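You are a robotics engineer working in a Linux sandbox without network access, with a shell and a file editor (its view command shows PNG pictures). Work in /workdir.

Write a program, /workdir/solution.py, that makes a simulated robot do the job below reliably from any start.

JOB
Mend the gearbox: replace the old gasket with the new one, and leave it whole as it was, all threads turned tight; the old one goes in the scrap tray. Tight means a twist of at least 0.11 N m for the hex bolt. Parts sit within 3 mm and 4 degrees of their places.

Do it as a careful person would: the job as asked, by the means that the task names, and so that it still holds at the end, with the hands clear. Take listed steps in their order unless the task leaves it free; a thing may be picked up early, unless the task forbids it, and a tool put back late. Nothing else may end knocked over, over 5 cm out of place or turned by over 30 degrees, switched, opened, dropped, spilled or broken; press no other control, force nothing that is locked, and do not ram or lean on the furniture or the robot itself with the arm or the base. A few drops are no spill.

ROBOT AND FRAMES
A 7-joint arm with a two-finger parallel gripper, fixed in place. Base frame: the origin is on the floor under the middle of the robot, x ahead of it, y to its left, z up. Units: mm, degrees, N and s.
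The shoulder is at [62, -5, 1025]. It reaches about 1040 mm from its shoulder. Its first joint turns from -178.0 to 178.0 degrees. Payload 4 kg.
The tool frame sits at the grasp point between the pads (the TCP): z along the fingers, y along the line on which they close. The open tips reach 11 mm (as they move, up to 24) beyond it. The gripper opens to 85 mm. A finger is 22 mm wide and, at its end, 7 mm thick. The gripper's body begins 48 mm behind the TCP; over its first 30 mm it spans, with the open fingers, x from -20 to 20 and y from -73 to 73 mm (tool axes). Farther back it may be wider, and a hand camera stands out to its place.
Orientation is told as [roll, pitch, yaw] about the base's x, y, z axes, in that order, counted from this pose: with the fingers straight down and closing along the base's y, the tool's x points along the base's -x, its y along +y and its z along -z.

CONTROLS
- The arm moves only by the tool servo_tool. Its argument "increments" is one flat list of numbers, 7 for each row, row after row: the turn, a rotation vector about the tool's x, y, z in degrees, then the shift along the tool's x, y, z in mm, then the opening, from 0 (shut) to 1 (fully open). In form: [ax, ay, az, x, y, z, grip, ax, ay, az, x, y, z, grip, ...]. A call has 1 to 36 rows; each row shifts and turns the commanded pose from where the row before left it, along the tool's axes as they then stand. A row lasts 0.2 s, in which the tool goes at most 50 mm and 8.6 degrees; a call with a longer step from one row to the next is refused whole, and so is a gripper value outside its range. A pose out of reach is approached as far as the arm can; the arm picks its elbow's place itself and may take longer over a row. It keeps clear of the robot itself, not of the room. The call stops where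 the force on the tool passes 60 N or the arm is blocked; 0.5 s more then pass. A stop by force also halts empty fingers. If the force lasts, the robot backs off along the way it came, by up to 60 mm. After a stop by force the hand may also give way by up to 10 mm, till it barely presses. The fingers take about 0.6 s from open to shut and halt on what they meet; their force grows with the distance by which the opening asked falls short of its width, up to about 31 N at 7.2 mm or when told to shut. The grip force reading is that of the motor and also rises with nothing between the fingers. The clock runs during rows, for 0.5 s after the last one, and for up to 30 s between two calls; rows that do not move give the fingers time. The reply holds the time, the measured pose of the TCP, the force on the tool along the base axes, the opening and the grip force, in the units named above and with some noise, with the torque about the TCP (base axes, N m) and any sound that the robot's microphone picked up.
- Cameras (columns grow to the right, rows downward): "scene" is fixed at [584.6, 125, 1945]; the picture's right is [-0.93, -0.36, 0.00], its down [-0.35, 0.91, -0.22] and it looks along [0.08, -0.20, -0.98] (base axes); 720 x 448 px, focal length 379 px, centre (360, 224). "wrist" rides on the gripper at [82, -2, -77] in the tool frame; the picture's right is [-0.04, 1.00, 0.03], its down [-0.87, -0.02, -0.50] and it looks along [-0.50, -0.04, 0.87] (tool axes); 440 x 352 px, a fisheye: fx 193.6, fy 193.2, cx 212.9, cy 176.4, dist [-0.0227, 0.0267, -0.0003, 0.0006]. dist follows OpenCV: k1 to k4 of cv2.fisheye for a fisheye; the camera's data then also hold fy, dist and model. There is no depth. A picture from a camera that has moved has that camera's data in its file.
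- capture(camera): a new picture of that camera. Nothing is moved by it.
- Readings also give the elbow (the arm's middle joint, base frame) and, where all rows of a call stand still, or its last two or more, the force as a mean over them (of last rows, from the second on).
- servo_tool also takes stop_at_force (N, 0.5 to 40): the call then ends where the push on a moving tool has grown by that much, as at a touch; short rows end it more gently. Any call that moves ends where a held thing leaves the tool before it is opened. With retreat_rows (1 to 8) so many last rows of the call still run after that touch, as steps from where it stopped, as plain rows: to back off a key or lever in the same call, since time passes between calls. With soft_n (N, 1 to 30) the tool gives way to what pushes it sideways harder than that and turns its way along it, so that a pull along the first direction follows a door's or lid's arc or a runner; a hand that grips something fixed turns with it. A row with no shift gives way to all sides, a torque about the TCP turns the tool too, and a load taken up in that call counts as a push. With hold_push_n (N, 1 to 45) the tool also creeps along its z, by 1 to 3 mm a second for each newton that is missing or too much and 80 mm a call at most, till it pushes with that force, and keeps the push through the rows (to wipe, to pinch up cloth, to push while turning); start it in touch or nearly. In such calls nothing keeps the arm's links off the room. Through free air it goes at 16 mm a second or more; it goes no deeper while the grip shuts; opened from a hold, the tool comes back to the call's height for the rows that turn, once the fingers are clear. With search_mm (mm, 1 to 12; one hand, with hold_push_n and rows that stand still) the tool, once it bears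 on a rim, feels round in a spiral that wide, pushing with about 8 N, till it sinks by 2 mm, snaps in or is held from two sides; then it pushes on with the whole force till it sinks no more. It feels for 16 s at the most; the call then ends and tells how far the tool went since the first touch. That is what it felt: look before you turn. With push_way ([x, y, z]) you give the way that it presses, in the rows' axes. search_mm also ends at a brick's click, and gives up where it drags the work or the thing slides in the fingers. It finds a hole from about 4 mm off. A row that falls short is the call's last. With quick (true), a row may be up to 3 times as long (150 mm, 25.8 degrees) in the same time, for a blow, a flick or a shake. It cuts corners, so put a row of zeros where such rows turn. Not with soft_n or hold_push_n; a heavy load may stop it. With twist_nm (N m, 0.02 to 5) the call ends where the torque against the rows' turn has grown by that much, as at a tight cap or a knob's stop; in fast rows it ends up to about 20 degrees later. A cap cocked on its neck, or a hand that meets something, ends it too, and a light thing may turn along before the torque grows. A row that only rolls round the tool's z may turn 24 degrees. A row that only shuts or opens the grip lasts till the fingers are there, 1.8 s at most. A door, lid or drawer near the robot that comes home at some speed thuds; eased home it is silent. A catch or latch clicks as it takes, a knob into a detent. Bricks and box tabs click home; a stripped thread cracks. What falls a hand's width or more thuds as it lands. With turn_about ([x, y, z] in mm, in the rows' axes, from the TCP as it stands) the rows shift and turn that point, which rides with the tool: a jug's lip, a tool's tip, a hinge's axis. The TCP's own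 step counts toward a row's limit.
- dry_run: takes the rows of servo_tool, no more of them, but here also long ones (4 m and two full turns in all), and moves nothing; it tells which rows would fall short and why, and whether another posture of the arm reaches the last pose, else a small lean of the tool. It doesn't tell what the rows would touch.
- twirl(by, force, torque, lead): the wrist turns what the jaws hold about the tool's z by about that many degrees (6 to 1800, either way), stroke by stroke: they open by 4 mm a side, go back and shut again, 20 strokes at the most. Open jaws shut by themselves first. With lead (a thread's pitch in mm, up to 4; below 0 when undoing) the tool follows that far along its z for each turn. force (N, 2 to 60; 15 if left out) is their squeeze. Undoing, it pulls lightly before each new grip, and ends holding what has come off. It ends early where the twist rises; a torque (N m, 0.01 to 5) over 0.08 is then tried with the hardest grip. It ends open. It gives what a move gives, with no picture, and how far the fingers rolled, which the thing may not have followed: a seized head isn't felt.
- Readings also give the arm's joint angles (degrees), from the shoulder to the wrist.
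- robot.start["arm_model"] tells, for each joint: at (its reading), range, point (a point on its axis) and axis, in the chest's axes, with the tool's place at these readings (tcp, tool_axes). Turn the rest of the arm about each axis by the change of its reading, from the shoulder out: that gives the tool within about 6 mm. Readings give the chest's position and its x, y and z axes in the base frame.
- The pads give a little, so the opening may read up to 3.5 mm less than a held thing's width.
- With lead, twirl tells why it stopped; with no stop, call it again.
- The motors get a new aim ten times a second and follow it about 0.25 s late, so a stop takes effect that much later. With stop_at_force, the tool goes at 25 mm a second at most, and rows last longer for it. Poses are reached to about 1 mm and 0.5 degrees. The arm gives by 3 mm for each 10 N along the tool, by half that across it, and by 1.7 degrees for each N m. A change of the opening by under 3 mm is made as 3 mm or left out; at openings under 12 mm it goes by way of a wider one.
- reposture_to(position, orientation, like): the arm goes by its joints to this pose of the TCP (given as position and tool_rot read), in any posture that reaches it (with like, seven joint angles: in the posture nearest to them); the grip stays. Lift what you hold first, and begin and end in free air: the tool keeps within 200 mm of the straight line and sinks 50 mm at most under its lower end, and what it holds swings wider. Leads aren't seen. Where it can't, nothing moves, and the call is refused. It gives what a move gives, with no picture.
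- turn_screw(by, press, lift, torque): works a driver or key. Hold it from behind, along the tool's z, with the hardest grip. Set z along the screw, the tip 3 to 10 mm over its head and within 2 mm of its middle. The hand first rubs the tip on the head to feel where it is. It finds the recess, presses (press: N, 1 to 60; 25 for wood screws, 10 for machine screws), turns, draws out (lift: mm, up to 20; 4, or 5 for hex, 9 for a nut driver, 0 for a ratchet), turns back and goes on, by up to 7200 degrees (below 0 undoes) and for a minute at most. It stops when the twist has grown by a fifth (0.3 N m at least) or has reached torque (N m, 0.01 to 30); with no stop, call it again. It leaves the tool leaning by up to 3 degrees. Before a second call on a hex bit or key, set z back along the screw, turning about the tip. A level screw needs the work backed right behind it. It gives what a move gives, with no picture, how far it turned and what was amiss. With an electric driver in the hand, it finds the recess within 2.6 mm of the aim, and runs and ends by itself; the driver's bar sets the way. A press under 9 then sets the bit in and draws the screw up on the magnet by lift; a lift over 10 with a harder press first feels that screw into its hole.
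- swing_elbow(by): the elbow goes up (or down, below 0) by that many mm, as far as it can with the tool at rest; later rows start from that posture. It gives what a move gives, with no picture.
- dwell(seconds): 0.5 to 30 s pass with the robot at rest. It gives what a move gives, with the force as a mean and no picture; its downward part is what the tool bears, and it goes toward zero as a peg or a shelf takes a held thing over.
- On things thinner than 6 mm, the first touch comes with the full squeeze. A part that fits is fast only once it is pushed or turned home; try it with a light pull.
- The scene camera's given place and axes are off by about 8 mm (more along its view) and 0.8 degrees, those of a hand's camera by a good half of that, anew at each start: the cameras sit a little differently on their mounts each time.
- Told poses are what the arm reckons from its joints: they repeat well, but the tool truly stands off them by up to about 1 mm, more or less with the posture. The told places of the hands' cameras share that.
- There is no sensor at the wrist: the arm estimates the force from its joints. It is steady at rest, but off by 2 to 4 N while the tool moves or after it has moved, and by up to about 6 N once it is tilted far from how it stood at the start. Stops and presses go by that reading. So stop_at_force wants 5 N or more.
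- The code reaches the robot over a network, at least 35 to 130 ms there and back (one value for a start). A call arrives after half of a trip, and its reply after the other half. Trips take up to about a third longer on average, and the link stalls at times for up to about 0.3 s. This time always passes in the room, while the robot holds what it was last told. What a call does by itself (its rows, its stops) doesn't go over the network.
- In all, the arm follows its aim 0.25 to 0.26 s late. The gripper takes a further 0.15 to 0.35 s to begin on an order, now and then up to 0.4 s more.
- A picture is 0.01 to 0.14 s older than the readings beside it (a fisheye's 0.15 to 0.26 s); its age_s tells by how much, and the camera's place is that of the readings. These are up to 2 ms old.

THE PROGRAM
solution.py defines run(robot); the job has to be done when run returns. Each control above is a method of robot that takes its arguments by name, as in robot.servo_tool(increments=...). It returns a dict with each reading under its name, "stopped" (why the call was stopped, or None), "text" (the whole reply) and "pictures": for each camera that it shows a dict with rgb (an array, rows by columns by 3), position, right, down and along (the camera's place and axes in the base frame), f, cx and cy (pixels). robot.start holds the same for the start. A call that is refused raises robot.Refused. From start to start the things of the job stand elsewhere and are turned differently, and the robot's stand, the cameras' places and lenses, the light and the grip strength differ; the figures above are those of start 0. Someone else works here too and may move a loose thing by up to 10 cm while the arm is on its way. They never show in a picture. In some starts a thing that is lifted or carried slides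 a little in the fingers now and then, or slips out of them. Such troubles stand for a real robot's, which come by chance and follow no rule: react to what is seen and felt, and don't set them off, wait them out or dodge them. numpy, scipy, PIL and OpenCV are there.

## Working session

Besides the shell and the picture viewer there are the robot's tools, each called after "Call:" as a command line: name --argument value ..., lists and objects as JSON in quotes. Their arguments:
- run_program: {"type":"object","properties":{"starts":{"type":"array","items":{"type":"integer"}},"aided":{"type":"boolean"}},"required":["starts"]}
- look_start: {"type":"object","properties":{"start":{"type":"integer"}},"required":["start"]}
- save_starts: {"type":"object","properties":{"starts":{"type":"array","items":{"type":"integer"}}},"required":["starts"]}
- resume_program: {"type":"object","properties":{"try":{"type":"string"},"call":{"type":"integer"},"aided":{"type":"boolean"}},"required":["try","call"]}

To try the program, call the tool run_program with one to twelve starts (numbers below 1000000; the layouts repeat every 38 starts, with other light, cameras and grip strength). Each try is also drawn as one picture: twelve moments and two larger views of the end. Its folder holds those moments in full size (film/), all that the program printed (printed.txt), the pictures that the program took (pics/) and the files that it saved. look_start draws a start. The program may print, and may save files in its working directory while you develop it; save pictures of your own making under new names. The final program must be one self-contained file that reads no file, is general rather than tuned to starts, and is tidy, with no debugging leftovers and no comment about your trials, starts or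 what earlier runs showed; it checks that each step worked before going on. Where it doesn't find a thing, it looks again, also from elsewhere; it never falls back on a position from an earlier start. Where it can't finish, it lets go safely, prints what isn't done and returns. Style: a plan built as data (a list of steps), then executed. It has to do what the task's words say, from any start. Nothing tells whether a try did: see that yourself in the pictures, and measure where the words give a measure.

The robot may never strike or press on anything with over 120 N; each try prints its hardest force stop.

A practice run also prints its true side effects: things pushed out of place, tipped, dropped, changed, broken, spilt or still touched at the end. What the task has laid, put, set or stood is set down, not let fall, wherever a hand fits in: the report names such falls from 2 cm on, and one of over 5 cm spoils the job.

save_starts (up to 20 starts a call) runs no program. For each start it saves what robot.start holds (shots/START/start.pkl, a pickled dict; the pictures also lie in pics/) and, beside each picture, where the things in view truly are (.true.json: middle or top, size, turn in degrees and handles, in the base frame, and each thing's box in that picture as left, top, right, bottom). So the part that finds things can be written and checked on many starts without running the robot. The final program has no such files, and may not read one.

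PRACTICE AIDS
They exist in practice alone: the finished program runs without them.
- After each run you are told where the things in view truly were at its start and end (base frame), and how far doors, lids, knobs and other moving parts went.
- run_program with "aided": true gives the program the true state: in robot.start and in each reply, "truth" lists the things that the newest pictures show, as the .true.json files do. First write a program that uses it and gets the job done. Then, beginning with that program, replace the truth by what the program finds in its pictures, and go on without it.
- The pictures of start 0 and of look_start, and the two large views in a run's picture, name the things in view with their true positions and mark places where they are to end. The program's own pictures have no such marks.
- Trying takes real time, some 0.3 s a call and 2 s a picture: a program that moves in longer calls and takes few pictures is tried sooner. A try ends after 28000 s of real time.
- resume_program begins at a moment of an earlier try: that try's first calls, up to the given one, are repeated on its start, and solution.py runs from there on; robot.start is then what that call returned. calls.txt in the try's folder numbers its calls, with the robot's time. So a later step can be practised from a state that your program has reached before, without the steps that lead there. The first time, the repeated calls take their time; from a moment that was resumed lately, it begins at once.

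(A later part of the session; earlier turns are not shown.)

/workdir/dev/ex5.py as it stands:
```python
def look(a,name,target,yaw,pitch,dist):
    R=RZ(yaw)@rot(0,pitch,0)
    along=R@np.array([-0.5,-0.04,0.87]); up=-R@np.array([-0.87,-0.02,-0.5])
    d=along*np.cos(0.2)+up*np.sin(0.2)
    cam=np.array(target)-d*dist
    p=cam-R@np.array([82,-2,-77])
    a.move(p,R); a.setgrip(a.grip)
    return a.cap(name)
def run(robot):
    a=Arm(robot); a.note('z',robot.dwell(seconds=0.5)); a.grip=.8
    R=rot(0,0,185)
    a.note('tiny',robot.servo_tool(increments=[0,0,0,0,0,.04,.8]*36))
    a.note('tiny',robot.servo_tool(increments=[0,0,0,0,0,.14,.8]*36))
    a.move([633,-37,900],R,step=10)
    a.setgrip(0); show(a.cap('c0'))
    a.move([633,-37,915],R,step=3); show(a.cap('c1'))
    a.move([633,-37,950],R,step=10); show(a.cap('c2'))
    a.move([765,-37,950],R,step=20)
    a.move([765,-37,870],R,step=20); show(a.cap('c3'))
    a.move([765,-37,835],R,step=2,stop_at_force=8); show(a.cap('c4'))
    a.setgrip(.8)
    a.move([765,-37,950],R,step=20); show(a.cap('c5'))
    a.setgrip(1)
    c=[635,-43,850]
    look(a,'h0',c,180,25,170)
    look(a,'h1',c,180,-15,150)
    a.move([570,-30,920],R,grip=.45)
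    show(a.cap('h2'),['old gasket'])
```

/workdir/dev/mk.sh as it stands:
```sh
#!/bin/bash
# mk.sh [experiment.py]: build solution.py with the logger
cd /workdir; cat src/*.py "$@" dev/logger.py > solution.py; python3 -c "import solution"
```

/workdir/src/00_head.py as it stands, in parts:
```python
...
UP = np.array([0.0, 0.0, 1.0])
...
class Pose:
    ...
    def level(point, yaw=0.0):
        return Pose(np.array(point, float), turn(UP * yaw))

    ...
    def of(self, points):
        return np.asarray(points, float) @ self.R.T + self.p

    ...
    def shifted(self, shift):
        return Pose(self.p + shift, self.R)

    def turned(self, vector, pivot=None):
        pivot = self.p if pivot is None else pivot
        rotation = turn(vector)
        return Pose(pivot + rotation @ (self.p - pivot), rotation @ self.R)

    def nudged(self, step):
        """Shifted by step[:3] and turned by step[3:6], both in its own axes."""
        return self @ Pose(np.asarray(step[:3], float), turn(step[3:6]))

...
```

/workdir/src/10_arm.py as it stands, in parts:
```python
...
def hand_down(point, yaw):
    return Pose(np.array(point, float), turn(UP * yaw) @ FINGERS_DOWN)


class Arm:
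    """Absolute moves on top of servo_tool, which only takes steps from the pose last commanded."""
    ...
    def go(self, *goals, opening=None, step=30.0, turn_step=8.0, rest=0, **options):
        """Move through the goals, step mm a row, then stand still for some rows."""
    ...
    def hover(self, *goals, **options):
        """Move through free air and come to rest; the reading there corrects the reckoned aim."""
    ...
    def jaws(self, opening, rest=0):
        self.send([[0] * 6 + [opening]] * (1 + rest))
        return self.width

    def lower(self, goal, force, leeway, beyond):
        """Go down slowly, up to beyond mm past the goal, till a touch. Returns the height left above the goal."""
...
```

```bash
cd /workdir && sed -n 12,40p dev/ex5.py; cat > dev/ex15.py <<'E'
def run(robot):
    arm=Arm(robot); arm.opening=0; h=arm.pose
    def say(tag):
        robot.capture(camera='wrist'); r=arm.reading; print(tag,r['position'],r['contact_force'],*[(robot.truth[n][0]['centre'],robot.truth[n][0]['foot_top_z']) for n in('side cover','old gasket')],r.get('sound',''))
    def test(tag):
        arm.hover(h.shifted(UP*5),step=4); say(tag); arm.go(h,step=2)
    test('plain'); test('again')
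    arm.go(h.shifted(-UP*3)); test('pressed')
    arm.go(h.turned(UP*1.5),h.turned(UP*1.5),h.turned(-UP*1.5),h.turned(-UP*1.5),h); test('twisted')
    for d in ([2,0,0],[-2,0,0],[0,2,0],[0,-2,0]):
        arm.go(h.shifted(d)); say(' side'); arm.go(h); test('slid %s'%d)
    arm.hover(h.shifted(UP*50),step=4); say('high')
    robot.dwell(seconds=10); say('wait')
E
dev/mk.sh dev/ex15.py
```

```text
    a.note('tiny',robot.servo_tool(increments=[0,0,0,0,0,.04,.8]*36))
    a.note('tiny',robot.servo_tool(increments=[0,0,0,0,0,.14,.8]*36))
    a.move([633,-37,900],R,step=10)
    a.setgrip(0); show(a.cap('c0'))
    a.move([633,-37,915],R,step=3); show(a.cap('c1'))
    a.move([633,-37,950],R,step=10); show(a.cap('c2'))
    a.move([765,-37,950],R,step=20)
    a.move([765,-37,870],R,step=20); show(a.cap('c3'))
    a.move([765,-37,835],R,step=2,stop_at_force=8); show(a.cap('c4'))
    a.setgrip(.8)
    a.move([765,-37,950],R,step=20); show(a.cap('c5'))
    a.setgrip(1)
    c=[635,-43,850]
    look(a,'h0',c,180,25,170)
    look(a,'h1',c,180,-15,150)
    a.move([570,-30,920],R,grip=.45)
    show(a.cap('h2'),['old gasket'])
```

Call:
resume_program --try "019_start9" --call 168 --aided true

```text
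start 9: the program ran to its end; ended at 577 s after 42 calls; force stops 0; side effects: gc cover is still touched; picture: runs/021_start9/film.png
truly, at the start (base frame, mm): new gasket middle [618.0, 184.0, 824.0], turned 123.0 degrees; side cover middle [563.0, -135.0, 884.0], turned -91.0 degrees; hex bolt middle [603.0, -71.0, 877.0], turned -151.0 degrees; hex bolt middle [519.0, -70.0, 876.0], turned -91.0 degrees; hex bolt middle [596.0, -189.0, 878.0], turned -17.0 degrees; hex bolt middle [522.0, -188.0, 878.0], turned -10.0 degrees; old gasket middle [551.0, -134.0, 863.0], turned -91.0 degrees; scrap top [591.0, -381.0, 813.0], turned -99.0 degrees; scrap tray middle [591.0, -381.0, 824.0], turned -99.0 degrees; bolt block middle [541.0, -11.0, 826.0], turned 89.0 degrees
truly, at the end (base frame, mm): new gasket middle [618.0, 184.0, 824.0], turned 123.0 degrees; side cover middle [563.0, -135.0, 935.0], turned -91.0 degrees; hex bolt middle [677.0, -97.0, 830.0], turned -14.0 degrees; hex bolt middle [728.0, -122.0, 830.0], turned 46.0 degrees; hex bolt middle [674.0, -210.0, 830.0], turned 165.0 degrees; hex bolt middle [677.0, -154.0, 830.0], turned 166.0 degrees; old gasket middle [552.0, -134.0, 914.0], turned -91.0 degrees; scrap top [591.0, -381.0, 813.0], turned -99.0 degrees; bolt block middle [541.0, -11.0, 826.0], turned 89.0 degrees; scrap tray middle [591.0, -381.0, 824.0], turned -99.0 degrees; gasket rest middle [622.0, 182.0, 816.0], turned -88.0 degrees
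plain [559.8, -128.3, 914.9] [-0.8, 0.4, -3.7] ([563.0, -135.0, 888.0], [867.0, 908.0]) ([551.0, -134.0, 867.0], [866.0, 868.0]) 
again [560.3, -128.3, 915.7] [-2.2, 1.3, -3.0] ([564.0, -135.0, 889.0], [868.0, 909.0]) ([552.0, -134.0, 868.0], [867.0, 868.0]) 
pressed [560.1, -128.5, 915.1] [-1.1, 1.1, -2.9] ([563.0, -135.0, 888.0], [868.0, 909.0]) ([552.0, -134.0, 867.0], [866.0, 868.0]) 
twisted [560.0, -128.3, 915.8] [0.0, -0.7, -4.3] ([563.0, -135.0, 889.0], [868.0, 909.0]) ([551.0, -134.0, 868.0], [867.0, 869.0]) 
 side [560.2, -128.7, 911.1] [-3.7, -0.4, -2.7] ([564.0, -135.0, 884.0], [864.0, 905.0]) ([552.0, -135.0, 863.0], [862.0, 864.0]) 
slid [2, 0, 0] [560.2, -128.3, 915.5] [-0.6, -1.2, -4.5] ([564.0, -135.0, 888.0], [868.0, 909.0]) ([552.0, -134.0, 867.0], [867.0, 868.0]) 
 side [559.3, -128.4, 911.3] [2.0, -2.0, -4.1] ([563.0, -135.0, 884.0], [864.0, 905.0]) ([551.0, -134.0, 863.0], [862.0, 865.0]) 
slid [-2, 0, 0] [559.6, -128.1, 915.8] [-0.9, -0.8, -4.0] ([563.0, -135.0, 889.0], [868.0, 909.0]) ([551.0, -134.0, 868.0], [867.0, 868.0]) 
 side [560.0, -128.0, 911.3] [-1.3, -2.5, -2.5] ([563.0, -135.0, 884.0], [864.0, 905.0]) ([551.0, -134.0, 863.0], [862.0, 864.0]) 
slid [0, 2, 0] [560.1, -128.0, 916.2] [-1.9, -0.1, -3.9] ([563.0, -134.0, 889.0], [869.0, 910.0]) ([552.0, -134.0, 868.0], [867.0, 869.0]) 
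 side [559.6, -128.5, 911.0] [-1.5, 3.0, -4.0] ([563.0, -135.0, 884.0], [864.0, 905.0]) ([551.0, -134.0, 863.0], [862.0, 864.0]) 
slid [0, -2, 0] [559.9, -128.7, 915.7] [-1.2, 0.1, -4.7] ([563.0, -135.0, 889.0], [868.0, 909.0]) ([551.0, -135.0, 868.0], [867.0, 869.0]) 
high [560.0, -128.3, 961.8] [-0.8, 0.9, -3.6] ([563.0, -135.0, 935.0], [914.0, 955.0]) ([552.0, -134.0, 914.0], [913.0, 915.0]) 
wait [560.0, -128.3, 961.8] [-0.8, 0.9, -3.6] ([563.0, -135.0, 935.0], [914.0, 955.0]) ([552.0, -134.0, 914.0], [913.0, 915.0])
```

```bash
cd /workdir && cat > dev/ex15.py <<'E'
def run(robot):
    arm=Arm(robot); arm.opening=0; h=arm.pose
    def say(tag):
        robot.capture(camera='wrist'); r=arm.reading; print(tag,r['position'],r['contact_force'],*[(robot.truth[n][0]['centre'],robot.truth[n][0]['foot_top_z']) for n in('side cover','old gasket')],r.get('sound',''))
    def test(tag,d=[0,0,0],yaw=0):
        g=h.shifted(d).turned(UP*yaw)
        arm.go(g); arm.hover(g.shifted(UP*5),step=2); say(tag); arm.go(h.shifted(UP*5),h,step=2)
    arm.jaws(68); arm.jaws(0); test('regrip')
    for d in ([4,0,0],[-4,0,0],[0,4,0],[0,-4,0]): test('rub %s'%d,d)
    test('twist',yaw=3)
    p=h.shifted([155,140,-54.5])
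    arm.go(h.shifted(UP*15),step=4); arm.hover(h.shifted(UP*70),p.shifted(UP*120),p.shifted(UP*10)); say('over')
    arm.lower(p,6,4,6); say('down'); q=arm.aim
    arm.go(q.shifted([15,0,0]),step=2); say('slid')
    arm.jaws(68); arm.jaws(0); arm.hover(q.shifted([15,0,10]),step=3); say('up')
E
dev/mk.sh dev/ex15.py
```

```text
(no output)
```

Call:
resume_program --try "019_start9" --call 168 --aided true

```text
start 9: the program ran to its end; ended at 573 s after 37 calls; force stops 0; side effects: gc cover is still touched; picture: runs/022_start9/film.png
truly, at the start (base frame, mm): new gasket middle [618.0, 184.0, 824.0], turned 123.0 degrees; side cover middle [563.0, -135.0, 884.0], turned -91.0 degrees; hex bolt middle [603.0, -71.0, 877.0], turned -151.0 degrees; hex bolt middle [519.0, -70.0, 876.0], turned -91.0 degrees; hex bolt middle [596.0, -189.0, 878.0], turned -17.0 degrees; hex bolt middle [522.0, -188.0, 878.0], turned -10.0 degrees; old gasket middle [551.0, -134.0, 863.0], turned -91.0 degrees; scrap top [591.0, -381.0, 813.0], turned -99.0 degrees; scrap tray middle [591.0, -381.0, 824.0], turned -99.0 degrees; bolt block middle [541.0, -11.0, 826.0], turned 89.0 degrees
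truly, at the end (base frame, mm): new gasket middle [618.0, 184.0, 824.0], turned 123.0 degrees; side cover middle [732.0, 6.0, 841.0], turned -93.0 degrees; hex bolt middle [677.0, -97.0, 830.0], turned -14.0 degrees; hex bolt middle [728.0, -122.0, 830.0], turned 46.0 degrees; hex bolt middle [674.0, -210.0, 830.0], turned 165.0 degrees; hex bolt middle [677.0, -154.0, 830.0], turned 166.0 degrees; old gasket middle [721.0, 7.0, 820.0], turned -93.0 degrees; scrap top [591.0, -381.0, 813.0], turned -99.0 degrees; bolt block middle [541.0, -11.0, 826.0], turned 89.0 degrees; gasket rest middle [622.0, 182.0, 816.0], turned -88.0 degrees; fuel tap middle [889.0, 195.0, 973.0], turned to 0.1 degrees (shut 0.0, open 60.0); choke lever middle [889.0, 195.0, 1001.0], turned to -0.0 degrees (shut 0.0, open 45.0); throttle lever middle [951.0, 93.0, 1040.0], turned to 0.0 degrees (shut 0.0, open 30.0); leaflet middle [1004.0, -275.0, 941.0], turned -90.0 degrees; stationary engine middle [1055.0, 170.0, 1017.0], turned -55.0 degrees; fuel hose middle [913.0, 375.0, 814.0]
truly, parts that move: fuel tap turns from 0 (shut) to 60 (open) degrees: 0.1 at the start, 0.1 to 0.1 on the way, 0.1 at the end; choke lever turns from 0 (shut) to 45 (open) degrees: -0 at the start, -0 to -0 on the way, -0 at the end; throttle lever turns from 0 (shut) to 30 (open) degrees: 0 at the start, 0 to 0 on the way, 0 at the end
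regrip [559.7, -128.2, 914.8] [-1.1, 0.2, -3.0] ([563.0, -135.0, 888.0], [868.0, 908.0]) ([551.0, -134.0, 867.0], [866.0, 868.0]) 
rub [4, 0, 0] [560.8, -128.7, 913.8] [-5.6, 0.0, -4.4] ([564.0, -135.0, 887.0], [866.0, 908.0]) ([552.0, -134.0, 866.0], [864.0, 868.0]) 
rub [-4, 0, 0] [559.6, -128.2, 918.7] [0.0, 0.0, -4.9] ([563.0, -134.0, 892.0], [871.0, 913.0]) ([552.0, -134.0, 871.0], [869.0, 873.0]) 
rub [0, 4, 0] [559.3, -125.7, 915.5] [-0.4, -2.6, -4.0] ([563.0, -133.0, 889.0], [864.0, 914.0]) ([551.0, -134.0, 868.0], [862.0, 873.0]) 
rub [0, -4, 0] [559.6, -130.0, 915.4] [-0.3, 2.8, -4.4] ([563.0, -136.0, 888.0], [865.0, 912.0]) ([551.0, -135.0, 867.0], [863.0, 871.0]) 
twist [559.8, -128.5, 915.0] [-1.0, -0.5, -5.9] ([563.0, -135.0, 888.0], [866.0, 909.0]) ([551.0, -135.0, 867.0], [865.0, 869.0]) 
over [714.6, 12.8, 866.9] [0.1, 0.4, -4.4] ([718.0, 6.0, 840.0], [819.0, 861.0]) ([706.0, 7.0, 819.0], [818.0, 820.0]) 
down [713.9, 12.5, 857.1] [0.0, 1.2, -2.1] ([717.0, 6.0, 830.0], [810.0, 851.0]) ([706.0, 7.0, 809.0], [809.0, 810.0]) 
slid [729.3, 13.1, 857.3] [-1.6, -0.2, -3.5] ([733.0, 6.0, 830.0], [810.0, 851.0]) ([721.0, 7.0, 809.0], [809.0, 810.0]) 
up [728.9, 12.9, 867.5] [-1.0, -0.3, -4.1] ([732.0, 6.0, 841.0], [820.0, 861.0]) ([721.0, 7.0, 820.0], [819.0, 820.0])
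```

```bash
cd /workdir && cat > dev/ex15.py <<'E'
def run(robot):
    arm=Arm(robot); arm.opening=0; h=arm.pose
    def say(tag):
        robot.capture(camera='wrist'); r=arm.reading; print(tag,r['position'],r['contact_force'],r['width'],*[(robot.truth[n][0]['centre'],robot.truth[n][0]['tilt']) for n in('side cover','old gasket')],r.get('sound',''),(r['stopped'] or '')[:50])
    def test(tag):
        arm.go(arm.aim.shifted(UP*90)); arm.hover(h.shifted(UP*60),h.shifted(UP*20),opening=68); arm.go(h,step=4); arm.jaws(0)
        arm.hover(h.shifted(UP*5),step=2); say(tag); arm.go(h,step=2); arm.jaws(68); arm.go(h.shifted(UP*60))
    arm.jaws(68); arm.go(h.shifted(UP*60)); say('up')
    seat=Pose.level([551,-134,863.8],-91).nudged([-5.6,8.5,0,0,0,0])
    t=hand_down(seat.of([-9.9,-68,19]),179)
    arm.hover(t.shifted(UP*80),t.shifted(UP*15),opening=36); arm.go(t,step=2,stop_at_force=6); say('near'); test('after near')
    arm.hover(t.shifted(UP*80),t.shifted(UP*15),opening=36); arm.go(t,step=2,stop_at_force=6); arm.jaws(0); say('pinch'); arm.jaws(36); test('after pinch')
    arm.hover(t.shifted(UP*80),t.shifted(UP*15),opening=0); arm.go(t,step=1,stop_at_force=5); say('press'); test('after press')
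E
dev/mk.sh dev/ex15.py
```

```text
(no output)
```

Call:
resume_program --try "019_start9" --call 168 --aided true

```text
start 9: the program ran to its end; ended at 597 s after 41 calls; force stops 0; side effects: none; picture: runs/023_start9/film.png
truly, at the start (base frame, mm): new gasket middle [618.0, 184.0, 824.0], turned 123.0 degrees; side cover middle [563.0, -135.0, 884.0], turned -91.0 degrees; hex bolt middle [603.0, -71.0, 877.0], turned -151.0 degrees; hex bolt middle [519.0, -70.0, 876.0], turned -91.0 degrees; hex bolt middle [596.0, -189.0, 878.0], turned -17.0 degrees; hex bolt middle [522.0, -188.0, 878.0], turned -10.0 degrees; old gasket middle [551.0, -134.0, 863.0], turned -91.0 degrees; scrap top [591.0, -381.0, 813.0], turned -99.0 degrees; scrap tray middle [591.0, -381.0, 824.0], turned -99.0 degrees; bolt block middle [541.0, -11.0, 826.0], turned 89.0 degrees
truly, at the end (base frame, mm): new gasket middle [618.0, 184.0, 824.0], turned 123.0 degrees; side cover middle [563.0, -135.0, 884.0], turned -91.0 degrees; hex bolt middle [677.0, -97.0, 830.0], turned -14.0 degrees; hex bolt middle [728.0, -122.0, 830.0], turned 46.0 degrees; hex bolt middle [674.0, -210.0, 830.0], turned 165.0 degrees; hex bolt middle [677.0, -154.0, 830.0], turned 166.0 degrees; old gasket middle [551.0, -134.0, 863.0], turned -91.0 degrees; scrap top [591.0, -381.0, 813.0], turned -99.0 degrees; bolt block middle [541.0, -11.0, 826.0], turned 89.0 degrees; scrap tray middle [591.0, -381.0, 824.0], turned -99.0 degrees; gasket rest middle [622.0, 182.0, 816.0], turned -88.0 degrees
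up [560.0, -128.5, 971.4] [-1.1, 1.0, -0.4] 67.6 ([563.0, -135.0, 884.0], 0) ([551.0, -134.0, 863.0], 0)  
near [491.7, -117.5, 883.1] [-0.1, 0.7, -0.1] 35.5 ([563.0, -135.0, 884.0], 0) ([551.0, -134.0, 863.0], 0)  
after near [559.8, -128.1, 915.0] [-0.4, 0.0, -4.4] 40.9 ([563.0, -134.0, 888.0], 0) ([551.0, -134.0, 867.0], 0)  
pinch [492.6, -117.7, 883.4] [-0.9, -0.9, 1.5] 22.8 ([563.0, -135.0, 884.0], 0) ([552.0, -135.0, 863.0], 0)  
after pinch [560.9, -128.6, 917.3] [-1.1, 0.7, -4.0] 40.9 ([564.0, -134.0, 890.0], 0) ([552.0, -134.0, 869.0], 0)  
press [491.8, -117.5, 887.3] [-0.1, 1.6, 1.0] 0.0 ([563.0, -135.0, 884.0], 0) ([551.0, -134.0, 863.0], 0)  stopped in row 13: the force on the tool changed b
after press [559.5, -127.6, 912.4] [-2.1, 1.7, -6.3] 40.9 ([563.0, -134.0, 887.0], 2) ([551.0, -134.0, 866.0], 2)
```

```bash
cd /workdir && cat > dev/ex15.py <<'E'
def run(robot):
    arm=Arm(robot); arm.opening=0; h=arm.pose
    def say(tag):
        robot.capture(camera='wrist'); r=arm.reading; print(tag,r['position'],r['contact_force'],*[(robot.truth[n][0]['centre'],robot.truth[n][0]['tilt']) for n in('side cover','old gasket')],r.get('sound',''),(r['stopped'] or '')[:50])
    arm.go(h.shifted(UP*16),step=4); g=h.shifted([110,0,0]); arm.hover(g.shifted(UP*16),step=15); arm.hover(g.shifted([0,-20,16]),step=15); arm.hover(g.shifted([0,-20,3]),step=3); say('over')
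    for k in range(9): arm.hover(arm.aim.shifted(-UP*1.5)); say('down')
    arm.hover(arm.aim.shifted(UP*30),step=3); say('up')
E
dev/mk.sh dev/ex15.py
```

```text
(no output)
```

Call:
resume_program --try "019_start9" --call 168 --aided true

```text
start 9: the program ran to its end; ended at 556 s after 25 calls; force stops 0; side effects: gc cover is still touched; picture: runs/024_start9/film.png
truly, at the start (base frame, mm): new gasket middle [618.0, 184.0, 824.0], turned 123.0 degrees; side cover middle [563.0, -135.0, 884.0], turned -91.0 degrees; hex bolt middle [603.0, -71.0, 877.0], turned -151.0 degrees; hex bolt middle [519.0, -70.0, 876.0], turned -91.0 degrees; hex bolt middle [596.0, -189.0, 878.0], turned -17.0 degrees; hex bolt middle [522.0, -188.0, 878.0], turned -10.0 degrees; old gasket middle [551.0, -134.0, 863.0], turned -91.0 degrees; scrap top [591.0, -381.0, 813.0], turned -99.0 degrees; scrap tray middle [591.0, -381.0, 824.0], turned -99.0 degrees; bolt block middle [541.0, -11.0, 826.0], turned 89.0 degrees
truly, at the end (base frame, mm): new gasket middle [618.0, 184.0, 824.0], turned 123.0 degrees; side cover middle [673.0, -154.0, 904.0], turned -91.0 degrees; old gasket middle [659.0, -151.0, 867.0], turned -92.0 degrees; scrap top [591.0, -381.0, 813.0], turned -99.0 degrees; bolt block middle [541.0, -11.0, 826.0], turned 89.0 degrees; scrap tray middle [591.0, -381.0, 824.0], turned -99.0 degrees; leaflet middle [1004.0, -275.0, 941.0], turned -90.0 degrees; gasket rest middle [622.0, 182.0, 816.0], turned -88.0 degrees; throttle lever middle [951.0, 93.0, 1040.0], turned to 0.0 degrees (shut 0.0, open 30.0); fuel tap middle [889.0, 195.0, 973.0], turned to 0.1 degrees (shut 0.0, open 60.0); choke lever middle [889.0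, 195.0, 1001.0], turned to -0.0 degrees (shut 0.0, open 45.0)
truly, parts that move: throttle lever turns from 0 (shut) to 30 (open) degrees: 0 at the start, 0 to 0 on the way, 0 at the end; fuel tap turns from 0 (shut) to 60 (open) degrees: 0.1 at the start, 0.1 to 0.1 on the way, 0.1 at the end; choke lever turns from 0 (shut) to 45 (open) degrees: -0 at the start, -0 to -0 on the way, -0 at the end
over [670.0, -148.4, 913.6] [-1.6, 0.6, -2.9] ([673.0, -155.0, 887.0], 0) ([661.0, -155.0, 866.0], 0)  
down [670.2, -148.6, 912.8] [-1.4, 0.8, -3.3] ([673.0, -155.0, 886.0], 0) ([661.0, -155.0, 865.0], 0)  
down [669.9, -148.7, 910.7] [-1.4, 0.5, -2.7] ([673.0, -155.0, 884.0], 0) ([661.0, -155.0, 863.0], 0)  
down [670.0, -148.8, 910.5] [-0.8, 0.4, -0.6] ([673.0, -155.0, 884.0], 0) ([661.0, -155.0, 863.0], 0)  
down [669.7, -148.7, 910.2] [0.1, 0.3, 2.5] ([673.0, -155.0, 883.0], 1) ([661.0, -155.0, 862.0], 1)  
down [669.8, -148.7, 910.0] [0.4, 0.2, 5.3] ([673.0, -155.0, 883.0], 1) ([661.0, -155.0, 862.0], 1)  
down [669.0, -148.9, 907.5] [-1.6, 0.6, 3.7] ([672.0, -155.0, 881.0], 3) ([659.0, -153.0, 857.0], 6)  
down [669.1, -148.9, 907.4] [-1.5, 0.7, 5.4] ([672.0, -155.0, 881.0], 3) ([659.0, -153.0, 857.0], 6)  
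down [669.1, -148.8, 907.4] [-1.1, -0.2, 7.8] ([672.0, -155.0, 881.0], 3) ([659.0, -153.0, 857.0], 6)  
down [669.3, -149.1, 907.0] [-1.6, 0.5, 9.1] ([672.0, -155.0, 880.0], 4) ([659.0, -153.0, 857.0], 7)  
up [669.3, -148.3, 930.5] [-0.6, -0.2, -3.4] ([673.0, -154.0, 904.0], 4) ([659.0, -151.0, 867.0], 16)
```

```bash
cd /workdir && tail -14 runs/010_start0/calls.txt | tr '\n' ';'; cat > dev/ex15.py <<'E'
def run(robot):
    arm=Arm(robot); arm.opening=0; h=arm.pose
    def say(tag):
        robot.capture(camera='wrist'); r=arm.reading; print(tag,r['position'],r['contact_force'],r['ft_torque'][2],*[(robot.truth[n][0]['centre'],robot.truth[n][0]['yaw'],robot.truth[n][0]['tilt']) for n in('side cover','old gasket')],r.get('sound',''),(r['stopped'] or '')[:50])
    def test(tag):
        say(' '+tag); arm.go(h); arm.hover(h.shifted(UP*5),step=4); say(tag); arm.go(h,step=2)
    arm.go(h.shifted(-UP*7),step=2); test('press7')
    arm.go(h.shifted(-UP*13),step=2); test('press13')
    arm.go(h.turned(UP*6),turn_step=1); test('twist')
    arm.go(h.turned(-UP*6),turn_step=1); test('twist-')
    for d in ([0,7,-4],[0,-7,-4],[9,0,-4]):
        arm.go(h.shifted([0,0,-4]),h.shifted(d),step=2); test('shear %s'%d)
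E
dev/mk.sh dev/ex15.py
```

```text
139 522.0 s capture;140 523.6 s servo_tool;141 525.9 s servo_tool;142 527.0 s servo_tool;143 527.1 s capture;144 527.9 s servo_tool;145 528.6 s servo_tool;146 529.4 s servo_tool;147 530.2 s servo_tool;148 531.0 s servo_tool;149 531.7 s servo_tool;150 531.8 s capture;151 533.2 s servo_tool;152 533.2 s capture;
```

Call:
resume_program --try "019_start9" --call 168 --aided true

```text
start 9: the program ran to its end; ended at 569 s after 42 calls; force stops 0; side effects: gc cover is still touched; picture: runs/025_start9/film.png
truly, at the start (base frame, mm): new gasket middle [618.0, 184.0, 824.0], turned 123.0 degrees; side cover middle [563.0, -135.0, 884.0], turned -91.0 degrees; hex bolt middle [603.0, -71.0, 877.0], turned -151.0 degrees; hex bolt middle [519.0, -70.0, 876.0], turned -91.0 degrees; hex bolt middle [596.0, -189.0, 878.0], turned -17.0 degrees; hex bolt middle [522.0, -188.0, 878.0], turned -10.0 degrees; old gasket middle [551.0, -134.0, 863.0], turned -91.0 degrees; scrap top [591.0, -381.0, 813.0], turned -99.0 degrees; scrap tray middle [591.0, -381.0, 824.0], turned -99.0 degrees; bolt block middle [541.0, -11.0, 826.0], turned 89.0 degrees
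truly, at the end (base frame, mm): new gasket middle [618.0, 184.0, 824.0], turned 123.0 degrees; side cover middle [563.0, -135.0, 886.0], turned -91.0 degrees; hex bolt middle [677.0, -97.0, 830.0], turned -14.0 degrees; hex bolt middle [728.0, -122.0, 830.0], turned 46.0 degrees; hex bolt middle [674.0, -210.0, 830.0], turned 165.0 degrees; hex bolt middle [677.0, -154.0, 830.0], turned 166.0 degrees; old gasket middle [551.0, -135.0, 865.0], turned -91.0 degrees; scrap top [591.0, -381.0, 813.0], turned -99.0 degrees; bolt block middle [541.0, -11.0, 826.0], turned 89.0 degrees; scrap tray middle [591.0, -381.0, 824.0], turned -99.0 degrees; gasket rest middle [622.0, 182.0, 816.0], turned -88.0 degrees
 press7 [559.9, -128.3, 910.8] [-3.8, 1.4, 14.2] -0.08 ([563.0, -135.0, 884.0], -91.0, 0) ([552.0, -134.0, 863.0], -91.0, 0)  
press7 [560.0, -128.4, 914.7] [0.3, 0.8, -3.0] -0.08 ([563.0, -135.0, 888.0], -91.0, 0) ([551.0, -134.0, 867.0], -91.0, 0)  
 press13 [560.0, -128.3, 910.7] [-6.4, 2.9, 21.7] 0.11 ([563.0, -135.0, 884.0], -91.0, 0) ([552.0, -134.0, 863.0], -91.0, 0)  
press13 [560.0, -128.4, 910.4] [-4.4, 1.7, 9.4] 0.27 ([563.0, -135.0, 884.0], -91.0, 0) ([552.0, -134.0, 863.0], -91.0, 0)  
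 twist [559.8, -128.4, 909.7] [-3.6, 1.7, 9.1] -0.21 ([563.0, -135.0, 884.0], -91.0, 0) ([551.0, -134.0, 863.0], -91.0, 0)  
twist [559.9, -129.6, 909.8] [-2.0, -1.7, -0.2] 0.65 ([563.0, -135.0, 884.0], -91.0, 0) ([551.0, -134.0, 863.0], -91.0, 0)  
 twist- [560.1, -127.0, 910.1] [0.5, -2.2, -0.6] 0.6 ([563.0, -135.0, 884.0], -91.0, 0) ([551.0, -134.0, 863.0], -91.0, 0)  
twist- [559.8, -126.4, 913.8] [-1.1, -0.6, -4.5] -0.26 ([563.0, -135.0, 888.0], -91.0, 0) ([551.0, -135.0, 867.0], -91.0, 0)  
 shear [0, 7, -4] [559.7, -126.8, 910.3] [-2.9, -5.4, 0.8] -0.32 ([563.0, -135.0, 884.0], -91.0, 0) ([551.0, -135.0, 863.0], -91.0, 0)  
shear [0, 7, -4] [559.3, -128.3, 915.9] [-3.0, 0.5, -4.4] -0.27 ([563.0, -136.0, 889.0], -90.0, 3) ([551.0, -135.0, 868.0], -90.0, 3)  
 shear [0, -7, -4] [559.8, -127.4, 910.4] [-7.0, 11.6, 1.0] -0.37 ([563.0, -135.0, 884.0], -91.0, 0) ([551.0, -135.0, 863.0], -91.0, 0)  
shear [0, -7, -4] [559.7, -128.7, 916.9] [-3.0, 2.1, -3.9] -0.27 ([563.0, -136.0, 890.0], -91.0, 3) ([551.0, -135.0, 869.0], -91.0, 3)  
 shear [9, 0, -4] [560.7, -127.2, 910.9] [-20.5, 4.7, 7.2] -0.09 ([564.0, -135.0, 885.0], -91.0, 1) ([552.0, -135.0, 864.0], -91.0, 1)  
shear [9, 0, -4] [559.7, -128.0, 915.9] [-2.5, 1.4, -4.0] -0.1 ([563.0, -136.0, 889.0], -91.0, 2) ([551.0, -135.0, 868.0], -91.0, 2)
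```

```bash
cd /workdir && ls && wc -l src/*.py && cat src/00_head.py src/10_arm.py
```

```text
dev
pics
runs
shots
solution.py
src
start0
tmp
  113 src/00_head.py
  164 src/10_arm.py
  208 src/20_view.py
   89 src/30_shapes.py
   92 src/40_parts.py
  417 src/50_job.py
 1083 total
"""Replace the gasket of a gearbox: bolts out, cover off, gaskets swapped, cover on, bolts tight.

Units are mm, degrees, N and s. The hand camera does the seeing; its mount is calibrated on the new gasket.
"""
from dataclasses import dataclass

import cv2
import numpy as np
from scipy import ndimage
from scipy.optimize import least_squares
from scipy.spatial.transform import Rotation

UP = np.array([0.0, 0.0, 1.0])


class Unfinished(Exception):
    """A step could not be done."""


# ---------------------------------------------------------------- geometry

def turn(vector):
    """Rotation matrix of a rotation vector."""
    return Rotation.from_rotvec(np.array(vector, float), degrees=True).as_matrix()


def turn_vector(matrix):
    return Rotation.from_matrix(matrix).as_rotvec(degrees=True)


def unit(vector):
    vector = np.asarray(vector, float)
    return vector / (np.linalg.norm(vector, axis=-1, keepdims=True) + 1e-12)


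def heading(angle):
    """Level unit vector(s) at the given angle(s) from x."""
    angle = np.radians(angle)
    return np.stack([np.cos(angle), np.sin(angle), 0 * angle], -1)


def bearing(vector):
    return np.degrees(np.arctan2(vector[1], vector[0]))


def wrap(angle, period=360.0):
    return (angle + period / 2) % period - period / 2


def apart(a, b):
    """Level distance between points."""
    return np.linalg.norm(np.asarray(a)[..., :2] - np.asarray(b)[..., :2], axis=-1)


def at_height(point, z):
    return np.array([point[0], point[1], z], float)


def swing(a, b):
    """The shortest rotation vector that takes direction a to direction b."""
    axis = np.cross(a, b)
    return unit(axis) * np.degrees(np.arctan2(np.linalg.norm(axis), np.dot(a, b)))


@dataclass(frozen=True)
class Pose:
    p: np.ndarray
    R: np.ndarray

    @staticmethod
    def level(point, yaw=0.0):
        return Pose(np.array(point, float), turn(UP * yaw))

    def __matmul__(self, other):
        return Pose(self.of(other.p), self.R @ other.R)

    def of(self, points):
        return np.asarray(points, float) @ self.R.T + self.p

    def inverse(self):
        return Pose(-self.R.T @ self.p, self.R.T)

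    def shifted(self, shift):
        return Pose(self.p + shift, self.R)

    def turned(self, vector, pivot=None):
        pivot = self.p if pivot is None else pivot
        rotation = turn(vector)
        return Pose(pivot + rotation @ (self.p - pivot), rotation @ self.R)

    def nudged(self, step):
        """Shifted by step[:3] and turned by step[3:6], both in its own axes."""
        return self @ Pose(np.asarray(step[:3], float), turn(step[3:6]))

    def freed(self, axes, values):
        """Nudged along only some of those six axes."""
        step = np.zeros(6)
        step[list(axes)] = values
        return self.nudged(step)

    def gap(self, other):
        """The distance to another pose, a degree counting as a millimetre."""
        return np.hypot(np.linalg.norm(other.p - self.p), np.linalg.norm(turn_vector(self.R.T @ other.R)))

    @property
    def yaw(self):
        return bearing(self.R[:, 0])

    @property
    def tilt(self):
        return np.linalg.norm(swing(UP, self.R[:, 2]))


# ---------------------------------------------------------------- the arm

FINGERS_DOWN = np.diag([-1.0, 1.0, -1.0])
FULL_OPENING = 85.0
MAX_ROWS = 36
STROKE = 300.0


def tip_reach(opening):
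    """How far the finger tips stand beyond the TCP: they swing on links as the jaws shut."""
    return 24.0 - 13.0 * (max(opening - 10.0, 0.0) / 75.0) ** 2


def hand_down(point, yaw):
    return Pose(np.array(point, float), turn(UP * yaw) @ FINGERS_DOWN)


class Arm:
    """Absolute moves on top of servo_tool, which only takes steps from the pose last commanded."""

    def __init__(self, robot):
        self.robot = robot
        self.reading = robot.start
        self.aim = self.pose
        self.settled_readings = 1
        self.opening = FULL_OPENING
        model = robot.start["arm_model"]
        joints = np.array(model["point"])
        self.shoulder = np.array(robot.start["chest position"]) + at_height(joints[0], joints[1][2])
        self.span = np.linalg.norm(joints[3] - joints[1]) + np.linalg.norm(joints[5] - joints[3])
        self.hand_length = np.linalg.norm(model["tcp"] - joints[5])

    @property
    def pose(self):
        rotation = Rotation.from_euler("xyz", self.reading["tool_rot"], degrees=True).as_matrix()
        return Pose(np.array(self.reading["position"], float), rotation @ FINGERS_DOWN)

    @property
    def width(self):
        return self.reading["width"]

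    def easy_yaw(self, point):
        """The hand's yaw over a point that leaves the last joint in the middle of its range."""
        return 180.0 + bearing(np.asarray(point) - self.shoulder)

    def slack(self, pose):
        """How much reach the arm has to spare at a pose."""
        return self.span - np.linalg.norm(pose.of([0, 0, -self.hand_length]) - self.shoulder)

    def reaches(self, pose):
        """Whether the hand can come straight down to the pose."""
        twist = self.lean_and_yaw(pose)[1] - self.easy_yaw(pose.p)
        return self.slack(pose.shifted(UP * 35)) > 8 and abs(twist) < 165

    def leaned(self, pose, pivot, spare=15.0):
        """The pose, leaned outward about the pivot just enough to be in reach."""
        axis = np.cross(unit(at_height(pivot - self.shoulder, 0)), UP)
        for angle in np.arange(0.0, 45.0, 0.5):
            leaning = pose.turned(axis * angle, pivot)
            if self.slack(leaning) >= spare:
                break
        return leaning

    def lean_and_yaw(self, pose):
        """The yaw counts on past a half turn where the last joint now does."""
        lean = swing(-UP, pose.R[:, 2])
        yaw = bearing((turn(-lean) @ pose.R @ FINGERS_DOWN)[:, 0])
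        near = self.easy_yaw(pose.p) + (self.reading["joint angles"][-1] if pose is self.aim else 0.0)
        return lean, near + wrap(yaw - near)

    def path(self, start, goal, step, turn_step):
        """Poses on the straight way to the goal, turning the way round that the wrist can."""
        (lean0, yaw0), (lean1, yaw1) = self.lean_and_yaw(start), self.lean_and_yaw(goal)
        angle = np.linalg.norm(lean1 - lean0) + abs(yaw1 - yaw0)
        count = int(max(np.linalg.norm(goal.p - start.p) / step, angle / turn_step)) + 1
        return [hand_down(start.p + t * (goal.p - start.p), yaw0 + t * (yaw1 - yaw0)).turned(lean0 + t * (lean1 - lean0))
                for t in np.arange(1, count + 1) / count]

    def send(self, rows, **options):
        """Run rows of [turn, shift, opening]; returns why they were stopped, or None."""
        for first in range(0, len(rows), MAX_ROWS):
            chunk = rows[first:first + MAX_ROWS]
            way = [self.aim]
            for row in chunk:
                way.append(way[-1].nudged([*row[3:6], *row[:3]]))
            flat = [float(value) for row in chunk for value in (*row[:6], row[6] / FULL_OPENING)]
            self.reading = self.robot.servo_tool(increments=flat, **options)
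            self.aim, self.opening = way[-1], chunk[-1][6]
            if self.reading["stopped"] or np.linalg.norm(self.pose.p - self.aim.p) > 12:
                self.resume_from(way)
                return self.reading["stopped"] or "the pose was not reached"
        return None

    def resume_from(self, way):
        """After a stop, the commanded pose lies on the way, as far along as the tool got."""
        here = self.pose
        fine = [Pose(a.p + t * (b.p - a.p), a.R @ turn(t * turn_vector(a.R.T @ b.R)))
                for a, b in zip(way, way[1:]) for t in np.linspace(0, 1, 13)]
        misses = [here.gap(pose) for pose in fine]
        self.aim, self.settled_readings = (fine[int(np.argmin(misses))], 3) if min(misses) < 3 else (here, 1)

    def go(self, *goals, opening=None, step=30.0, turn_step=8.0, rest=0, **options):
        """Move through the goals, step mm a row, then stand still for some rows."""
        opening = self.opening if opening is None else opening
        rows, aim = [], self.aim
        for goal in goals:
            for pose in self.path(aim, goal, step, turn_step):
                change = aim.inverse() @ pose
                shift, spin = np.round(change.p, 1), np.round(turn_vector(change.R), 1)
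                rows.append([*spin, *shift, opening])
                aim = aim.nudged([*shift, *spin])
        return self.send(rows + [[0] * 6 + [opening]] * rest, **options)

    def hover(self, *goals, **options):
        """Move through free air and come to rest; the reading there corrects the reckoned aim."""
        stopped = self.go(*goals, rest=3, **options)
        if not stopped:
            self.settled_readings += 1
            miss = self.aim.inverse() @ self.pose
            miss = np.r_[miss.p, turn_vector(miss.R)]
            gain = 1.0 if np.linalg.norm(miss) > 3 else max(1 / self.settled_readings, 0.1)
            self.aim = self.aim.nudged(gain * miss)
        return stopped

    def jaws(self, opening, rest=0):
        self.send([[0] * 6 + [opening]] * (1 + rest))
        return self.width

    def lower(self, goal, force, leeway, beyond):
        """Go down slowly, up to beyond mm past the goal, till a touch. Returns the height left above the goal."""
        for _ in range(4):
            before = self.pose.p[2]
            touched = self.go(goal.shifted(-UP * beyond), step=1.5, stop_at_force=force)
            left = self.pose.p[2] - goal.p[2]
            if not touched or left < leeway or before - self.pose.p[2] < 1.5:
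                break
        return left

    def feel_in(self, goal, push):
        """Feel round for the hole or the pins. Returns the height left above the goal."""
        down = self.aim.R.T @ -UP
        self.send([[0] * 6 + [self.opening]] * 10, hold_push_n=push, search_mm=5, push_way=down.tolist())
        self.take_over(self.reading)
        return self.pose.p[2] - goal.p[2]

    def spin(self, way, opening):
        """One stroke: shut, roll by STROKE while following the thread (way 1 is clockwise), open and roll back."""
        turning = [[0, 0, way * STROKE / 15, 0, 0, way * sink, 0] for sink in (0.1, 0.1, 0.0) * 5]
        back = [[0, 0, -way * STROKE / 15, 0, 0, 0, opening]] * 15
        return self.send([[0] * 7] + turning) or self.send([[0] * 6 + [opening]] + back)

    def twirl(self, **arguments):
        self.take_over(self.robot.twirl(**arguments))
        return self.reading["stopped"] or ""

    def take_over(self, reading):
        self.reading = reading
        self.aim, self.settled_readings = self.pose, 1

    def reposture(self, pose, joints):
        angles = Rotation.from_matrix(pose.R @ FINGERS_DOWN).as_euler("xyz", degrees=True)
        self.take_over(self.robot.reposture_to(position=pose.p.tolist(), orientation=angles.tolist(), like=joints))
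```

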